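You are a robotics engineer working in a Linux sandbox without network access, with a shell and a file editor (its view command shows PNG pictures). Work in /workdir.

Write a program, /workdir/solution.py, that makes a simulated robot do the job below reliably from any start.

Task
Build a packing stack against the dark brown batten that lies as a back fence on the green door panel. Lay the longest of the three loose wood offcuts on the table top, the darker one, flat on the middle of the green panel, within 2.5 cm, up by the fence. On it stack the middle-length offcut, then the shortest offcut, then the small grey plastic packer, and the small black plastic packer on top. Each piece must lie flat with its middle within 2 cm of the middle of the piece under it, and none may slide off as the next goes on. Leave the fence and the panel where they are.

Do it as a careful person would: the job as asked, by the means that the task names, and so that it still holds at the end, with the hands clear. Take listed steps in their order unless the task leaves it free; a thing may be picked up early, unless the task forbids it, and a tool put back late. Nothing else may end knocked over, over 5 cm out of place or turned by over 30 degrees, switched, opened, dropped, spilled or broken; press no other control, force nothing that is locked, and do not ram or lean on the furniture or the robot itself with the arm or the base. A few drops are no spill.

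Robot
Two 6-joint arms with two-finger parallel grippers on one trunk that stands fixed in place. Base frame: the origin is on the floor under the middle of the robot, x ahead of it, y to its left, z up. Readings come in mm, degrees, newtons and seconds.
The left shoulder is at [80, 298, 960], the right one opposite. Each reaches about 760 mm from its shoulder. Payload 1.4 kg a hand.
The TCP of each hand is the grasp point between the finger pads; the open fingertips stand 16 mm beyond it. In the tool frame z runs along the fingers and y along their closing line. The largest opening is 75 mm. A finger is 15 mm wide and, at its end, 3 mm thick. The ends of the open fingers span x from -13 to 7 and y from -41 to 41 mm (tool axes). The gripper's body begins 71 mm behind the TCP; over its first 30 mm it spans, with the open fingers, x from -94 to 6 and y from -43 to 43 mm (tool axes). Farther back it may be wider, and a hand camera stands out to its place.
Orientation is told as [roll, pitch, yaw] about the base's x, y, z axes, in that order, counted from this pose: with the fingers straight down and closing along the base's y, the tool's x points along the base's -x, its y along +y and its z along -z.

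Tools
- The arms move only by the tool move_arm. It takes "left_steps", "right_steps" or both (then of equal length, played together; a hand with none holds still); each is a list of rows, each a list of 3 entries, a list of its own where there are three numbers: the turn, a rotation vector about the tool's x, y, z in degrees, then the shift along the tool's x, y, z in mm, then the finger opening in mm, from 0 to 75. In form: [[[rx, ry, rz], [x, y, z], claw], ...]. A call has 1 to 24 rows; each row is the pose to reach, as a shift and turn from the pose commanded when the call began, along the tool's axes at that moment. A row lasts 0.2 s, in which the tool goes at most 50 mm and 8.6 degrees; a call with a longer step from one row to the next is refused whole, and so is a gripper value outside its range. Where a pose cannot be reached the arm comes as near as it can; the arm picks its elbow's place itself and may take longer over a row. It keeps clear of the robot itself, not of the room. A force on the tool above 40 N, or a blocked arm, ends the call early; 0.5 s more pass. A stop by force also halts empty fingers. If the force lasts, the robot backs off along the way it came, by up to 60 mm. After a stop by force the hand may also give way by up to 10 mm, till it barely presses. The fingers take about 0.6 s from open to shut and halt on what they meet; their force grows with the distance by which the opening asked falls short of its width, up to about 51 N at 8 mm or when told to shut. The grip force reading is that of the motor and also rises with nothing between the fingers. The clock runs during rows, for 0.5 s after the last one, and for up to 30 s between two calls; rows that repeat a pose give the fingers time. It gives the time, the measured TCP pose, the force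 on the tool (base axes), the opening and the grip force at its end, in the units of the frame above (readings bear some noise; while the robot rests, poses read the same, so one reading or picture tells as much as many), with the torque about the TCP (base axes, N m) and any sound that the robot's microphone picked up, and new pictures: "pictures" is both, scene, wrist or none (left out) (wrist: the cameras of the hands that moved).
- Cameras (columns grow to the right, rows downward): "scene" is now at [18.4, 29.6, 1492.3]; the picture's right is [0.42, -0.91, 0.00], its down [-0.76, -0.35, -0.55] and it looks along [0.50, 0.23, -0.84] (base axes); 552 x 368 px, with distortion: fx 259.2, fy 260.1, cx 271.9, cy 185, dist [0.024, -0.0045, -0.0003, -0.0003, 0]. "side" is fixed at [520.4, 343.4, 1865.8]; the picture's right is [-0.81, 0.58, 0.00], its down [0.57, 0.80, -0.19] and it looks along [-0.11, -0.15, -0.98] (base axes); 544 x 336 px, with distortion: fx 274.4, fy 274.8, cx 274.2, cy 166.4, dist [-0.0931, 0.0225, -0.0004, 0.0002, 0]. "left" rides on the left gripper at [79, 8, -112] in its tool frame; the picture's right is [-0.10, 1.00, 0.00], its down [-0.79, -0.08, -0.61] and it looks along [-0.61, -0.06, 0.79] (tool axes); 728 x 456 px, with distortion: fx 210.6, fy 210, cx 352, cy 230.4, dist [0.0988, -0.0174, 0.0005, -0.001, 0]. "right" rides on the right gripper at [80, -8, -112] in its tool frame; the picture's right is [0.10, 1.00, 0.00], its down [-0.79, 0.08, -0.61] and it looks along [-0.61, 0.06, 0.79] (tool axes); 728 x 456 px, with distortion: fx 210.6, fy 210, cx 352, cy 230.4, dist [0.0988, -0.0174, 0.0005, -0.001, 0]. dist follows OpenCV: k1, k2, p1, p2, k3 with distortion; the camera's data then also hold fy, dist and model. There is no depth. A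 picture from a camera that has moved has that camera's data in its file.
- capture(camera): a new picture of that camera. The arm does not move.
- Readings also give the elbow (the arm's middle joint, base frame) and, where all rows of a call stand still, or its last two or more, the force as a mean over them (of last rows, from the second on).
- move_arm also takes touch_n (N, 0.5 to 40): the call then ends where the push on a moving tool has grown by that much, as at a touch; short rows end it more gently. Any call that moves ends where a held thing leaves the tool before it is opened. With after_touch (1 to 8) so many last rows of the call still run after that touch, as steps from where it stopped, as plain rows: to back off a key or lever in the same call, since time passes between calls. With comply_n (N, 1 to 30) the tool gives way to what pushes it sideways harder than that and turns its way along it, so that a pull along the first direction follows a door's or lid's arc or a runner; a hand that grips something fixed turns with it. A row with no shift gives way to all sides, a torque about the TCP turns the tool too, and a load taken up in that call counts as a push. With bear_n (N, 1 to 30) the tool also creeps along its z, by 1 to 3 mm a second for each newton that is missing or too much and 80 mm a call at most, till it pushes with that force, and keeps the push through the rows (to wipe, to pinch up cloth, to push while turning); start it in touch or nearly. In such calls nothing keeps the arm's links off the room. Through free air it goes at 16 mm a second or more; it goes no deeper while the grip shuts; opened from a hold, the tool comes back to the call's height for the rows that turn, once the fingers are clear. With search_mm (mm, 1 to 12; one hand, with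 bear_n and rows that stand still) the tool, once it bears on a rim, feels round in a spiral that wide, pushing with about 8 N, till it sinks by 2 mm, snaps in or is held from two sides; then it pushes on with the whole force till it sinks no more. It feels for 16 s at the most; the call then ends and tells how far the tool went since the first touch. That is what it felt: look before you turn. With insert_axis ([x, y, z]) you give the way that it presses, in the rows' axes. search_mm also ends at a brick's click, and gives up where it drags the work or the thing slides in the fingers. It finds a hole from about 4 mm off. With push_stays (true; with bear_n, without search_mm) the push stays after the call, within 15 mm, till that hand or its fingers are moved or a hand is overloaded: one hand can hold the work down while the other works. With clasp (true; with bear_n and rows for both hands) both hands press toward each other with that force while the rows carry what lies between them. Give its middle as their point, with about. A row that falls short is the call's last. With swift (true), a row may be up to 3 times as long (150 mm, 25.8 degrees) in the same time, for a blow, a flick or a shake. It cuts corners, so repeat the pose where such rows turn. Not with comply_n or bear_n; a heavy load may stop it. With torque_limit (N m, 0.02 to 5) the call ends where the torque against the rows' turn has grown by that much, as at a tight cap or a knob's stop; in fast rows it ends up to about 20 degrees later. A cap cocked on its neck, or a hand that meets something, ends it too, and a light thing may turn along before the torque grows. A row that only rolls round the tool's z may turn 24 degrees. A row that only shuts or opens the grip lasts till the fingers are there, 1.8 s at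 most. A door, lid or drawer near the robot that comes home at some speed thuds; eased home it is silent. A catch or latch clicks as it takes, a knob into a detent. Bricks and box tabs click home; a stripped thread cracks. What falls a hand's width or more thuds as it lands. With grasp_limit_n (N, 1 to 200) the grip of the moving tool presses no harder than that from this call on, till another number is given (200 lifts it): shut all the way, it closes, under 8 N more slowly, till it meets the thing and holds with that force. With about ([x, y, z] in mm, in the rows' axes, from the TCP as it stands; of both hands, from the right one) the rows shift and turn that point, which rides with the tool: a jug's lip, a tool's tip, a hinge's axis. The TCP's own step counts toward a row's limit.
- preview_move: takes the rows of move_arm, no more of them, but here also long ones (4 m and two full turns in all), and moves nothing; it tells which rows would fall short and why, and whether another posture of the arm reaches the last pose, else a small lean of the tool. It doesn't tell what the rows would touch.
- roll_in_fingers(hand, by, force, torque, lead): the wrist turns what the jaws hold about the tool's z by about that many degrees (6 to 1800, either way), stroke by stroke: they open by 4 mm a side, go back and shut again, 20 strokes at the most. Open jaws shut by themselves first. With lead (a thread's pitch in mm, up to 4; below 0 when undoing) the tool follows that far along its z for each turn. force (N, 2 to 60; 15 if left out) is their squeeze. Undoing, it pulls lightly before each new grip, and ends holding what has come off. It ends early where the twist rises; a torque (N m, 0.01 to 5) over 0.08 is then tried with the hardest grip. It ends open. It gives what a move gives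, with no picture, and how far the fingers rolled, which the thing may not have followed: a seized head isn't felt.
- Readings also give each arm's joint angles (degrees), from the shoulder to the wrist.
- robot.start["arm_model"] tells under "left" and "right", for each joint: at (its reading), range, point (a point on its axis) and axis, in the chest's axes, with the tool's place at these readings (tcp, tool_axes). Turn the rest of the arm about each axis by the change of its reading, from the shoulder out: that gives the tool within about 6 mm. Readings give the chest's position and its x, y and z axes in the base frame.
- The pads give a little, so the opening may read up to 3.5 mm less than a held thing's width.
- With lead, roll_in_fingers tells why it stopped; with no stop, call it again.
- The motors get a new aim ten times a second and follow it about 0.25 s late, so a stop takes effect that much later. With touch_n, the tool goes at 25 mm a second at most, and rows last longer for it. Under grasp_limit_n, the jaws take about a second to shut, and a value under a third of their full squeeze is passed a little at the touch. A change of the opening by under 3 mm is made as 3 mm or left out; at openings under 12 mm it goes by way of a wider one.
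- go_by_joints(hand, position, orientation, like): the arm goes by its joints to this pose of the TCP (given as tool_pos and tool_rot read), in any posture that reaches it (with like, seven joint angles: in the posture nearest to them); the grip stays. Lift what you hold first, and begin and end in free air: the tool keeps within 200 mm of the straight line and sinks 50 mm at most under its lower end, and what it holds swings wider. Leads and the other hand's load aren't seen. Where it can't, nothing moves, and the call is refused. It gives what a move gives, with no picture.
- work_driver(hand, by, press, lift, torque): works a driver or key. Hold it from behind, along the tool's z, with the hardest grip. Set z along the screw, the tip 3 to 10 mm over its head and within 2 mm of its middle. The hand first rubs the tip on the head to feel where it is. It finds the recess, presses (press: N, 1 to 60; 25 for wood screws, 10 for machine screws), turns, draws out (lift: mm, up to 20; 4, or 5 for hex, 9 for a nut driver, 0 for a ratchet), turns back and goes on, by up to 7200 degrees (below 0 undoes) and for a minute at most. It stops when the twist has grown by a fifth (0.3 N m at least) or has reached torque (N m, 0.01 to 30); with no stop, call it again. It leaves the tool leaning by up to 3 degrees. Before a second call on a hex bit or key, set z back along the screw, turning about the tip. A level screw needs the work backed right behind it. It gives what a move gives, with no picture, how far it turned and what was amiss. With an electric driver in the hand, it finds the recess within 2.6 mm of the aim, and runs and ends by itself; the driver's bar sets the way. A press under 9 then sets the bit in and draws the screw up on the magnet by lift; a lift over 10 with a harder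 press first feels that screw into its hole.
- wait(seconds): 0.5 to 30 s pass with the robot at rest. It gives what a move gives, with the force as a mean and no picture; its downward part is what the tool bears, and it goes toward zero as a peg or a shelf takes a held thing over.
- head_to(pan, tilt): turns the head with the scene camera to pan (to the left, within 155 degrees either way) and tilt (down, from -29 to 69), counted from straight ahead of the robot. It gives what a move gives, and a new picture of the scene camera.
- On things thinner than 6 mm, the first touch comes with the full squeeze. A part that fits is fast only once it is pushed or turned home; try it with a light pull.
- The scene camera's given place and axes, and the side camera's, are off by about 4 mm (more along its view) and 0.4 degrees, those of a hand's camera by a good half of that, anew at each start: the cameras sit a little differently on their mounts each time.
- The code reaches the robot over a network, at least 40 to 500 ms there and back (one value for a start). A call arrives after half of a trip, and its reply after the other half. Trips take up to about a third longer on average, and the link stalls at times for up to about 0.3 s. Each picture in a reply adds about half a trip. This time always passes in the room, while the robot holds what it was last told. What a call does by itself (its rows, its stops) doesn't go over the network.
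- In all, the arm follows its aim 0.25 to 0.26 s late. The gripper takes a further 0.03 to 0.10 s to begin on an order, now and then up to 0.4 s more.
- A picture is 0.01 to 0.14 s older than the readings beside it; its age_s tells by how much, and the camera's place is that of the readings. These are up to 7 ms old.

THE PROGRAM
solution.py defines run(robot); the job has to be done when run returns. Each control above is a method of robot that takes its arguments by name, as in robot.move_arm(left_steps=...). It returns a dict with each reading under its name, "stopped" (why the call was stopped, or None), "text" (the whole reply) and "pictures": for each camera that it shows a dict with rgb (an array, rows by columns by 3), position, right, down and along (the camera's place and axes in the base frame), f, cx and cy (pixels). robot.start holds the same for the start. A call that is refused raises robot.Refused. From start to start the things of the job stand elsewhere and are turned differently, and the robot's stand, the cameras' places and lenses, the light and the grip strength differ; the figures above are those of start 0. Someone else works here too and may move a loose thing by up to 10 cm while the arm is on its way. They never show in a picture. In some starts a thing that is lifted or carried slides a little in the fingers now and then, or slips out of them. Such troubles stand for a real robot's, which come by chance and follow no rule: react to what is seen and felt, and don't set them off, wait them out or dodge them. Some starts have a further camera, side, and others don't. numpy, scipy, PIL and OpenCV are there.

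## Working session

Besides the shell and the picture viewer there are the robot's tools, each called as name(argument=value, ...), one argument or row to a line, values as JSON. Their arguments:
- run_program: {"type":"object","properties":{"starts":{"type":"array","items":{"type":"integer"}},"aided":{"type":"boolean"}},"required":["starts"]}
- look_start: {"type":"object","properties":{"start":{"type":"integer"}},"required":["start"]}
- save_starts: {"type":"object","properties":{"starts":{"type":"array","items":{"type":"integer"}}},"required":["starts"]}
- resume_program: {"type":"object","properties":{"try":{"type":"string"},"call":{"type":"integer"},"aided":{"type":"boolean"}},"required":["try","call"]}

Start 0 reads:
clock: 0.0
left_tool_pos: [287.4, 268.7, 1006.5]
left_tool_rot: [-0.2, 0.4, 0.0]
left_force: [-0.1, 0.3, -0.4]
left_moment: [-0.01, 0.0, 0.01]
left_gripper_width: 75.0
left_grasp_force: 0.0
left_joint angles: [6.4, 0.7, 0.0, 97.9, 81.7, 89.8, 6.4]
left_elbow: [83.0, 296.9, 1224.0]
right_tool_pos: [270.3, -38.7, 975.2]
right_tool_rot: [-0.1, -0.1, 0.1]
right_force: [-0.5, -0.1, 0.2]
right_moment: [0.0, -0.01, 0.0]
right_gripper_width: 75.0
right_grasp_force: 0.1
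right_joint angles: [45.9, 20.5, 0.0, 81.4, 78.1, 90.2, 45.7]
right_elbow: [138.1, -218.8, 1207.2]
chest position: [0.1, 0.0, 960.2]
chest axes: [[1.0, -0.0004, 0.0], [0.0004, 1.0, 0.0], [0.0, 0.0, 1.0]]
head pan, tilt: [24.8, 56.8]
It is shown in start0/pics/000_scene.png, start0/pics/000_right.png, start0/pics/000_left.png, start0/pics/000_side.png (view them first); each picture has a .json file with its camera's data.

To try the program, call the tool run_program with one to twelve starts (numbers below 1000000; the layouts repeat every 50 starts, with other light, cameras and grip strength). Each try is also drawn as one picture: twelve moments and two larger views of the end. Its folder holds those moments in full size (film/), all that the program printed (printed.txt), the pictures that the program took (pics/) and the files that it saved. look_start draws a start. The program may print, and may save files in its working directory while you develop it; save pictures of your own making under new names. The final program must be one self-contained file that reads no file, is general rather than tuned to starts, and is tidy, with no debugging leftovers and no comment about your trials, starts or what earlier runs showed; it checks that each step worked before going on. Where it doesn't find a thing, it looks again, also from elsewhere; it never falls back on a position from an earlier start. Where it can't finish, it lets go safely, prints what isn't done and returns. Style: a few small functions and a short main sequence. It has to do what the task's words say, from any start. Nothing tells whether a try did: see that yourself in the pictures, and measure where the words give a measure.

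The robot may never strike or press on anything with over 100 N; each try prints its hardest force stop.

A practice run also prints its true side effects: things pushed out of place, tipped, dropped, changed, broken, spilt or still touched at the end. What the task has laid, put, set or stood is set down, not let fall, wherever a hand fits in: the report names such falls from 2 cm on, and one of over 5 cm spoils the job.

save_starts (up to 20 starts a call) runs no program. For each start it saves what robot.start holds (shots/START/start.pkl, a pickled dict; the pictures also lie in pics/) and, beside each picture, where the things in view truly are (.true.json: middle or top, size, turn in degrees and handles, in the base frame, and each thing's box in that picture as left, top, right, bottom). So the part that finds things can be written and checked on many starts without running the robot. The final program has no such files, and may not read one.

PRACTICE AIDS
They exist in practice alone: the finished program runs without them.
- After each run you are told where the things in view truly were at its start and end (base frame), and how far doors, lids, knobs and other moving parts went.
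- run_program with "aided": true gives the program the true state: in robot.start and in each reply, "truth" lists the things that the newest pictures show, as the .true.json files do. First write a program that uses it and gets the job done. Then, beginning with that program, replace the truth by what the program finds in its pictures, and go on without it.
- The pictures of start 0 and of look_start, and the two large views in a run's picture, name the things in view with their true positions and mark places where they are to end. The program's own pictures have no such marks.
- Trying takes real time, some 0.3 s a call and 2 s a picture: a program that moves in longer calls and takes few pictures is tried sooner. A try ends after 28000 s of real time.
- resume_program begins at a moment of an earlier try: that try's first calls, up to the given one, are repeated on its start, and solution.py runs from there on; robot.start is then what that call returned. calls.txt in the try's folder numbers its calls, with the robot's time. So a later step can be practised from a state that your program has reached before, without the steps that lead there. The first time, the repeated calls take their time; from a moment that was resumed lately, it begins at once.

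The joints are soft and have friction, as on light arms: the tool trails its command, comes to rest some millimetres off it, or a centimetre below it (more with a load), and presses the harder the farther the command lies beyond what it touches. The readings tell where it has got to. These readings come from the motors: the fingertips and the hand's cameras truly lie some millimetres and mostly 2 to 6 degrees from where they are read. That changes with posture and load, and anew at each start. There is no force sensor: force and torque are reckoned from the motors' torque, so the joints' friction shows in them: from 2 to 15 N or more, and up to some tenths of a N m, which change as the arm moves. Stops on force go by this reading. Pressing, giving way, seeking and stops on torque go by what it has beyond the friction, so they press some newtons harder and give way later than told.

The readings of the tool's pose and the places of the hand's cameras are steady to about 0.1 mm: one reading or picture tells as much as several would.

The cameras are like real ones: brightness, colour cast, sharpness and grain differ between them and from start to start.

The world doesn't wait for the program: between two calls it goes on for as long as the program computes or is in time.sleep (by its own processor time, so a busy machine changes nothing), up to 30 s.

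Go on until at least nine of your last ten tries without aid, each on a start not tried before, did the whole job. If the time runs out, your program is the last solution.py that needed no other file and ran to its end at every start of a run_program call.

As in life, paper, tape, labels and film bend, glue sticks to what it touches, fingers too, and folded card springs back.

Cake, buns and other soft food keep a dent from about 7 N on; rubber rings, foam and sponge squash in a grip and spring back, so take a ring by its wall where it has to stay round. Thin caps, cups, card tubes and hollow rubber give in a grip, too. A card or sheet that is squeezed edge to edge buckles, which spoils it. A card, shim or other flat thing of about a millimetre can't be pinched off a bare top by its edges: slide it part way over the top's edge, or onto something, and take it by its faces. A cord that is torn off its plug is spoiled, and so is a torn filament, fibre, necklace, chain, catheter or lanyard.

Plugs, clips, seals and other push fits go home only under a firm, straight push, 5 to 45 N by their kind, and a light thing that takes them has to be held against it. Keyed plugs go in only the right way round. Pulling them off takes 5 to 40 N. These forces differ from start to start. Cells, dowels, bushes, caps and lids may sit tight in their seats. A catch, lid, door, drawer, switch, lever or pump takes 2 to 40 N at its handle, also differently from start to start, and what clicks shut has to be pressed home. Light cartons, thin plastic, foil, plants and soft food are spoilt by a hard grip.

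```bash
cd /workdir; ls -laR . | head -50; cat start0/pics/*.json; nproc; python3 -c "import cv2, numpy, scipy; print(cv2.__version__, numpy.__version__, scipy.__version__)"; pip list 2>/dev/null
```

```text
.:
total 16
drwxr-xr-x  4 agent agent 4096 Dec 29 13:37 .
drwxr-xr-x 22 root  root  4096 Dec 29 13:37 ..
drwxr-xr-x  2 agent agent 4096 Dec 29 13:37 pics
drwxr-xr-x  3 agent agent 4096 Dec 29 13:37 start0

./pics:
total 8
drwxr-xr-x 2 agent agent 4096 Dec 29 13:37 .
drwxr-xr-x 4 agent agent 4096 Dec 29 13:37 ..

./start0:
total 12
drwxr-xr-x 3 agent agent 4096 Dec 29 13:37 .
drwxr-xr-x 4 agent agent 4096 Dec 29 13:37 ..
drwxr-xr-x 2 agent agent 4096 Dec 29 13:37 pics

./start0/pics:
total 1600
drwxr-xr-x 2 agent agent   4096 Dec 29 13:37 .
drwxr-xr-x 3 agent agent   4096 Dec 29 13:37 ..
-rw-r--r-- 1 agent agent    276 Jan  1  1970 000_left.json
-rw-r--r-- 1 agent agent 504612 Jan  1  1970 000_left.png
-rw-r--r-- 1 agent agent    275 Jan  1  1970 000_right.json
-rw-r--r-- 1 agent agent 460985 Jan  1  1970 000_right.png
-rw-r--r-- 1 agent agent    272 Jan  1  1970 000_scene.json
-rw-r--r-- 1 agent agent 345998 Jan  1  1970 000_scene.png
-rw-r--r-- 1 agent agent    275 Jan  1  1970 000_side.json
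-rw-r--r-- 1 agent agent 291411 Jan  1  1970 000_side.png
{"position": [208.8, 276.9, 1119.5], "right": [0.0973, 0.9953, -0.0038], "down": [0.7901, -0.0749, 0.6084], "along": [0.6052, -0.0623, -0.7936], "f": 210.6, "cx": 352.0, "cy": 230.4, "fy": 210.0, "dist": [0.0988, -0.0174, 0.0005, -0.001, 0], "model": "radial", "age_s": 0.045}{"position": [189.4, -45.7, 1087.1], "right": [-0.1001, 0.9949, -0.0023], "down": [0.7844, 0.0802, 0.6152], "along": [0.6121, 0.0598, -0.7884], "f": 210.6, "cx": 352.0, "cy": 230.4, "fy": 210.0, "dist": [0.0988, -0.0174, 0.0005, -0.001, 0], "model": "radial", "age_s": 0.033}{"position": [18.4, 29.6, 1492.3], "right": [0.4183, -0.9083, 0.0], "down": [-0.7601, -0.3501, -0.5474], "along": [0.4972, 0.229, -0.8369], "f": 259.2, "cx": 271.9, "cy": 185.0, "fy": 260.1, "dist": [0.024, -0.0045, -0.0003, -0.0003, 0], "model": "radial", "age_s": 0.037}{"position": [520.4, 343.4, 1865.8], "right": [-0.8137, 0.5813, 0.0], "down": [0.5711, 0.7995, -0.1862], "along": [-0.1083, -0.1515, -0.9825], "f": 274.4, "cx": 274.2, "cy": 166.4, "fy": 274.8, "dist": [-0.0931, 0.0225, -0.0004, 0.0002, 0], "model": "radial", "age_s": 0.045}2
4.12.0 2.3.5 1.16.1
```

View /workdir/start0/pics/000_scene.png

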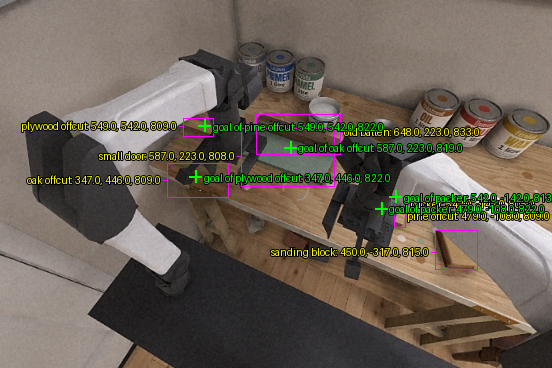

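View /workdir/start0/pics/000_right.png

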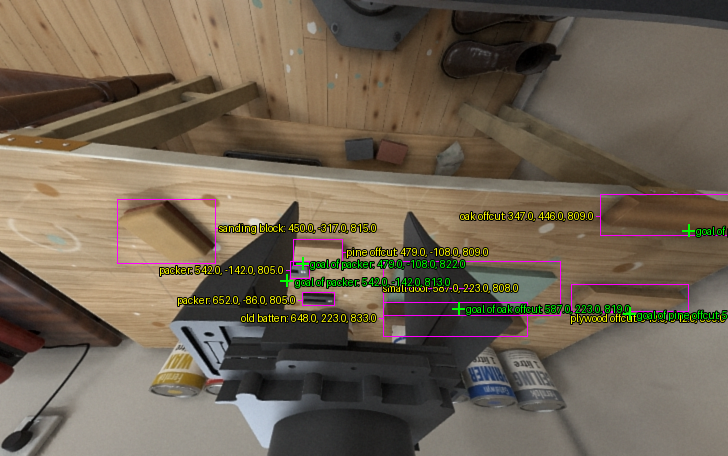

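View /workdir/start0/pics/000_left.png

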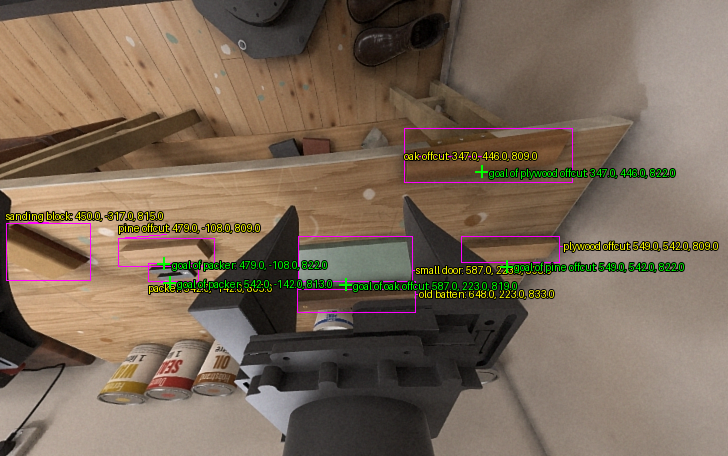

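View /workdir/start0/pics/000_side.png

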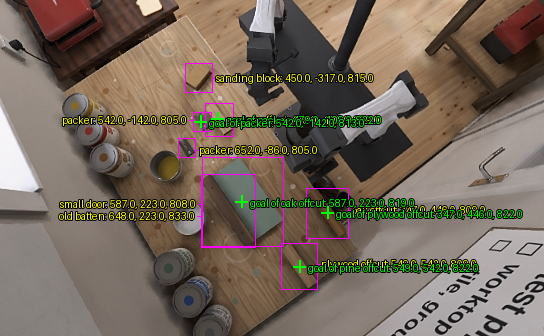

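save_starts(
  starts=[0,1,2,3,4,5,6,7,8,9,10,11,12,13,14,15,16,17,18,19],
)

```text
shots/0: start.pkl, pics/000_scene.true.json, pics/000_right.true.json, pics/000_left.true.json, pics/000_side.true.json
shots/1: start.pkl, pics/000_scene.true.json, pics/000_right.true.json, pics/000_left.true.json, pics/000_side.true.json
shots/2: start.pkl, pics/000_scene.true.json, pics/000_right.true.json, pics/000_left.true.json, pics/000_side.true.json
shots/3: start.pkl, pics/000_scene.true.json, pics/000_right.true.json, pics/000_left.true.json, pics/000_side.true.json
shots/4: start.pkl, pics/000_scene.true.json, pics/000_right.true.json, pics/000_left.true.json, pics/000_side.true.json
shots/5: start.pkl, pics/000_scene.true.json, pics/000_right.true.json, pics/000_left.true.json, pics/000_side.true.json
shots/6: start.pkl, pics/000_scene.true.json, pics/000_right.true.json, pics/000_left.true.json, pics/000_side.true.json
shots/7: start.pkl, pics/000_scene.true.json, pics/000_right.true.json, pics/000_left.true.json, pics/000_side.true.json
shots/8: start.pkl, pics/000_scene.true.json, pics/000_right.true.json, pics/000_left.true.json, pics/000_side.true.json
shots/9: start.pkl, pics/000_scene.true.json, pics/000_right.true.json, pics/000_left.true.json, pics/000_side.true.json
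shots/10: start.pkl, pics/000_scene.true.json, pics/000_right.true.json, pics/000_left.true.json, pics/000_side.true.json
shots/11: start.pkl, pics/000_scene.true.json, pics/000_right.true.json, pics/000_left.true.json, pics/000_side.true.json
shots/12: start.pkl, pics/000_scene.true.json, pics/000_right.true.json, pics/000_left.true.json, pics/000_side.true.json
shots/13: start.pkl, pics/000_scene.true.json, pics/000_right.true.json, pics/000_left.true.json, pics/000_side.true.json
shots/14: start.pkl, pics/000_scene.true.json, pics/000_right.true.json, pics/000_left.true.json, pics/000_side.true.json
shots/15: start.pkl, pics/000_scene.true.json, pics/000_right.true.json, pics/000_left.true.json, pics/000_side.true.json
shots/16: start.pkl, pics/000_scene.true.json, pics/000_right.true.json, pics/000_left.true.json, pics/000_side.true.json
shots/17: start.pkl, pics/000_scene.true.json, pics/000_right.true.json, pics/000_left.true.json, pics/000_side.true.json
shots/18: start.pkl, pics/000_scene.true.json, pics/000_right.true.json, pics/000_left.true.json, pics/000_side.true.json
shots/19: start.pkl, pics/000_scene.true.json, pics/000_right.true.json, pics/000_left.true.json, pics/000_side.true.json
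```

```bash
cd /workdir; ls shots/0 shots/0/pics; cat shots/0/pics/000_side.true.json; echo; python3 -c "
import pickle
d=pickle.load(open('shots/0/start.pkl','rb'))
for k,v in d.items():
    if k=='pictures':
        for c,p in v.items(): print(c,{a:(b.shape if a=='rgb' else b) for a,b in p.items()})
    else: print(repr(k),v)
"
```

```text
shots/0:
pics
start.pkl

shots/0/pics:
000_left.json
000_left.png
000_left.true.json
000_right.json
000_right.png
000_right.true.json
000_scene.json
000_scene.png
000_scene.true.json
000_side.json
000_side.png
000_side.true.json
{"time_s": 0.0, "things": [{"name": "oak offcut", "centre": [347.0, 446.0, 809.0], "size": [200.0, 42.0, 19.0], "yaw": -90.0, "tilt": 0, "foot_top_z": [800.0, 819.0], "box": [306, 188, 348, 238]}, {"name": "small door", "centre": [587.0, 223.0, 808.0], "size": [296.0, 176.0, 16.0], "yaw": -90.0, "tilt": 0, "foot_top_z": [800.0, 816.0], "box": [202, 157, 283, 246]}, {"name": "plywood offcut", "centre": [549.0, 542.0, 809.0], "size": [170.0, 42.0, 19.0], "yaw": -90.0, "tilt": 0, "foot_top_z": [800.0, 819.0], "box": [281, 243, 317, 289]}, {"name": "pine offcut", "centre": [479.0, -108.0, 809.0], "size": [140.0, 42.0, 19.0], "yaw": -90.0, "tilt": 0, "foot_top_z": [800.0, 819.0], "box": [205, 103, 233, 136]}, {"name": "packer", "centre": [542.0, -142.0, 805.0], "size": [74.0, 36.0, 10.0], "yaw": -90.0, "tilt": 0, "foot_top_z": [800.0, 810.0], "box": [193, 112, 211, 131]}, {"name": "packer", "centre": [652.0, -86.0, 805.0], "size": [74.0, 36.0, 10.0], "yaw": -90.0, "tilt": 0, "foot_top_z": [800.0, 810.0], "box": [178, 138, 195, 157]}, {"name": "sanding block", "centre": [450.0, -317.0, 815.0], "size": [102.0, 68.0, 30.0], "yaw": -160.0, "tilt": 0, "foot_top_z": [800.0, 830.0], "box": [185, 63, 212, 92]}, {"name":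 "old batten", "centre": [648.0, 223.0, 833.0], "size": [300.0, 42.0, 35.0], "yaw": -90.0, "tilt": 0, "foot_top_z": [816.0, 851.0], "box": [201, 174, 255, 247]}]}
'stopped' None
'text' clock: 0.0
left_tool_pos: [287.4, 268.7, 1006.5]
left_tool_rot: [-0.2, 0.4, 0.0]
left_force: [-0.1, 0.3, -0.4]
left_moment: [-0.01, 0.0, 0.01]
left_gripper_width: 75.0
left_grasp_force: 0.0
left_joint angles: [6.4, 0.7, 0.0, 97.9, 81.7, 89.8, 6.4]
left_elbow: [83.0, 296.9, 1224.0]
right_tool_pos: [270.3, -38.7, 975.2]
right_tool_rot: [-0.1, -0.1, 0.1]
right_force: [-0.5, -0.1, 0.2]
right_moment: [0.0, -0.01, 0.0]
right_gripper_width: 75.0
right_grasp_force: 0.1
right_joint angles: [45.9, 20.5, 0.0, 81.4, 78.1, 90.2, 45.7]
right_elbow: [138.1, -218.8, 1207.2]
chest position: [0.1, 0.0, 960.2]
chest axes: [[1.0, -0.0004, 0.0], [0.0004, 1.0, 0.0], [0.0, 0.0, 1.0]]
head pan, tilt: [24.8, 56.8]
'clock' 0.0
'left_tool_pos' [287.4, 268.7, 1006.5]
'left_tool_rot' [-0.2, 0.4, 0.0]
'left_force' [-0.1, 0.3, -0.4]
'left_moment' [-0.01, 0.0, 0.01]
'left_gripper_width' 75.0
'left_grasp_force' 0.0
'left_joint angles' [6.4, 0.7, 0.0, 97.9, 81.7, 89.8, 6.4]
'left_elbow' [83.0, 296.9, 1224.0]
'right_tool_pos' [270.3, -38.7, 975.2]
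'right_tool_rot' [-0.1, -0.1, 0.1]
'right_force' [-0.5, -0.1, 0.2]
'right_moment' [0.0, -0.01, 0.0]
'right_gripper_width' 75.0
'right_grasp_force' 0.1
'right_joint angles' [45.9, 20.5, 0.0, 81.4, 78.1, 90.2, 45.7]
'right_elbow' [138.1, -218.8, 1207.2]
'chest position' [0.1, 0.0, 960.2]
'chest axes' [[1.0, -0.0004, 0.0], [0.0004, 1.0, 0.0], [0.0, 0.0, 1.0]]
'head pan, tilt' [24.8, 56.8]
scene {'position': array([  18.4,   29.6, 1492.3]), 'right': array([ 0.4183, -0.9083,  0.    ]), 'down': array([-0.7601, -0.3501, -0.5474]), 'along': array([ 0.4972,  0.229 , -0.8369]), 'f': 259.2, 'cx': 271.9, 'cy': 185.0, 'fy': 260.1, 'dist': array([ 0.024 , -0.0045, -0.0003, -0.0003,  0.    ]), 'model': 'radial', 'age_s': 0.037, 'rgb': (368, 552, 3)}
right {'position': array([ 189.4,  -45.7, 1087.1]), 'right': array([-0.1001,  0.9949, -0.0023]), 'down': array([0.7844, 0.0802, 0.6152]), 'along': array([ 0.6121,  0.0598, -0.7884]), 'f': 210.6, 'cx': 352.0, 'cy': 230.4, 'fy': 210.0, 'dist': array([ 0.0988, -0.0174,  0.0005, -0.001 ,  0.    ]), 'model': 'radial', 'age_s': 0.033, 'rgb': (456, 728, 3)}
left {'position': array([ 208.8,  276.9, 1119.5]), 'right': array([ 0.0973,  0.9953, -0.0038]), 'down': array([ 0.7901, -0.0749,  0.6084]), 'along': array([ 0.6052, -0.0623, -0.7936]), 'f': 210.6, 'cx': 352.0, 'cy': 230.4, 'fy': 210.0, 'dist': array([ 0.0988, -0.0174,  0.0005, -0.001 ,  0.    ]), 'model': 'radial', 'age_s': 0.045, 'rgb': (456, 728, 3)}
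side {'position': array([ 520.4,  343.4, 1865.8]), 'right': array([-0.8137,  0.5813,  0.    ]), 'down': array([ 0.5711,  0.7995, -0.1862]), 'along': array([-0.1083, -0.1515, -0.9825]), 'f': 274.4, 'cx': 274.2, 'cy': 166.4, 'fy': 274.8, 'dist': array([-0.0931,  0.0225, -0.0004,  0.0002,  0.    ]), 'model': 'radial', 'age_s': 0.045, 'rgb': (336, 544, 3)}
'arm_model' {'left': {'at': [6.42, 0.71, 0.0, 97.93, 81.72, 89.78, 6.42], 'range': [[-148.0, 173.0], [-88.0, 118.0], [0.0, 0.0], [2.0, 175.0], [-88.0, 88.0], [2.0, 178.0], [-118.0, 118.0]], 'point': [[60.0, 300.0, -40.9], [79.9, 297.7, 0.0], [79.9, 297.7, 0.0], [83.1, 297.4, 264.0], [332.8, 269.3, 286.5], [371.6, 264.9, 212.2], [332.1, 269.2, 177.2]], 'axis': [[0.0, 0.0, -1.0], [0.1118, 0.9937, 0.0], [0.0, 0.0, 0.0], [0.1118, 0.9937, 0.0], [0.1118, 0.9937, 0.0], [0.9937, -0.1118, -0.0064], [0.0068, 0.0031, 1.0]], 'slides': [False, False, False, False, False, False, False], 'tcp': [287.2, 268.8, 46.5], 'tool_axes': [[-1.0, 0.0, 0.0068], [0.0, 1.0, -0.0031], [-0.0068, -0.0031, -1.0]]}, 'right': {'at': [45.87, 20.48, 0.0, 81.37, 78.12, 90.15, 45.73], 'range': [[-148.0, 173.0], [-88.0, 118.0], [0.0, 0.0], [2.0, 175.0], [-88.0, 88.0], [2.0, 178.0], [-118.0, 118.0]], 'point': [[60.0, -300.0, -40.9], [73.9, -285.6, 0.0], [73.9, -285.6, 0.0], [138.2, -219.3, 247.3], [313.8, -38.4, 255.7], [341.3, -10.0, 181.7], [313.9, -38.4, 146.4]], 'axis': [[0.0, 0.0, 1.0], [-0.7178, 0.6963, 0.0], [0.0, 0.0, 0.0], [-0.7178, 0.6963, 0.0], [-0.7178, 0.6963, 0.0], [-0.6963, -0.7178, -0.0004], [0.0022, -0.0016, -1.0]], 'slides': [False, False, False, False, False, False, False], 'tcp': [270.2, -38.7, 15.3], 'tool_axes': [[-1.0, -0.0024, -0.0022], [-0.0024, 1.0, -0.0016], [0.0022, -0.0016, -1.0]]}}
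```

save_starts(
  starts=[20,21,22,23,24,25,26,27,28,29,30,31,32,33,34],
)

```text
shots/20: start.pkl, pics/000_scene.true.json, pics/000_right.true.json, pics/000_left.true.json, pics/000_side.true.json
shots/21: start.pkl, pics/000_scene.true.json, pics/000_right.true.json, pics/000_left.true.json, pics/000_side.true.json
shots/22: start.pkl, pics/000_scene.true.json, pics/000_right.true.json, pics/000_left.true.json, pics/000_side.true.json
shots/23: start.pkl, pics/000_scene.true.json, pics/000_right.true.json, pics/000_left.true.json, pics/000_side.true.json
shots/24: start.pkl, pics/000_scene.true.json, pics/000_right.true.json, pics/000_left.true.json, pics/000_side.true.json
shots/25: start.pkl, pics/000_scene.true.json, pics/000_right.true.json, pics/000_left.true.json, pics/000_side.true.json
shots/26: start.pkl, pics/000_scene.true.json, pics/000_right.true.json, pics/000_left.true.json, pics/000_side.true.json
shots/27: start.pkl, pics/000_scene.true.json, pics/000_right.true.json, pics/000_left.true.json, pics/000_side.true.json
shots/28: start.pkl, pics/000_scene.true.json, pics/000_right.true.json, pics/000_left.true.json, pics/000_side.true.json
shots/29: start.pkl, pics/000_scene.true.json, pics/000_right.true.json, pics/000_left.true.json, pics/000_side.true.json
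shots/30: start.pkl, pics/000_scene.true.json, pics/000_right.true.json, pics/000_left.true.json, pics/000_side.true.json
shots/31: start.pkl, pics/000_scene.true.json, pics/000_right.true.json, pics/000_left.true.json, pics/000_side.true.json
shots/32: start.pkl, pics/000_scene.true.json, pics/000_right.true.json, pics/000_left.true.json, pics/000_side.true.json
shots/33: start.pkl, pics/000_scene.true.json, pics/000_right.true.json, pics/000_left.true.json, pics/000_side.true.json
shots/34: start.pkl, pics/000_scene.true.json, pics/000_right.true.json, pics/000_left.true.json, pics/000_side.true.json
```

```bash
cd /workdir; cat > summ.py <<'E'
import json,glob,pickle,sys
for s in sorted(int(p.split('/')[1]) for p in glob.glob('shots/*/start.pkl')):
    th={}
    for f in glob.glob(f'shots/{s}/pics/*.true.json'):
        for t in json.load(open(f))['things']:
            th[(t['name'],tuple(t['centre']))]=t
    d=pickle.load(open(f'shots/{s}/start.pkl','rb'))
    print('---',s,list(d['pictures']),d['left_tool_pos'],d['right_tool_pos'],d['head pan, tilt'],d['chest position'])
    for k in sorted(th): t=th[k]; print('   ',t['name'],t['centre'],t['size'],t['yaw'],t['tilt'])
E
python3 summ.py
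```

```text
--- 0 ['scene', 'right', 'left', 'side'] [287.4, 268.7, 1006.5] [270.3, -38.7, 975.2] [24.8, 56.8] [0.1, 0.0, 960.2]
    oak offcut [347.0, 446.0, 809.0] [200.0, 42.0, 19.0] -90.0 0
    old batten [648.0, 223.0, 833.0] [300.0, 42.0, 35.0] -90.0 0
    packer [542.0, -142.0, 805.0] [74.0, 36.0, 10.0] -90.0 0
    packer [652.0, -86.0, 805.0] [74.0, 36.0, 10.0] -90.0 0
    pine offcut [479.0, -108.0, 809.0] [140.0, 42.0, 19.0] -90.0 0
    plywood offcut [549.0, 542.0, 809.0] [170.0, 42.0, 19.0] -90.0 0
    sanding block [450.0, -317.0, 815.0] [102.0, 68.0, 30.0] -160.0 0
    small door [587.0, 223.0, 808.0] [296.0, 176.0, 16.0] -90.0 0
--- 1 ['scene', 'right', 'left', 'side'] [269.6, 48.9, 976.1] [337.7, -294.6, 975.6] [-8.0, 55.9] [-0.1, -0.1, 959.9]Traceback (most recent call last):
  File "/workdir/summ.py", line 9, in <module>
    for k in sorted(th): t=th[k]; print('   ',t['name'],t['centre'],t['size'],t['yaw'],t['tilt'])
                                                                    ~^^^^^^^^
KeyError: 'size'
```

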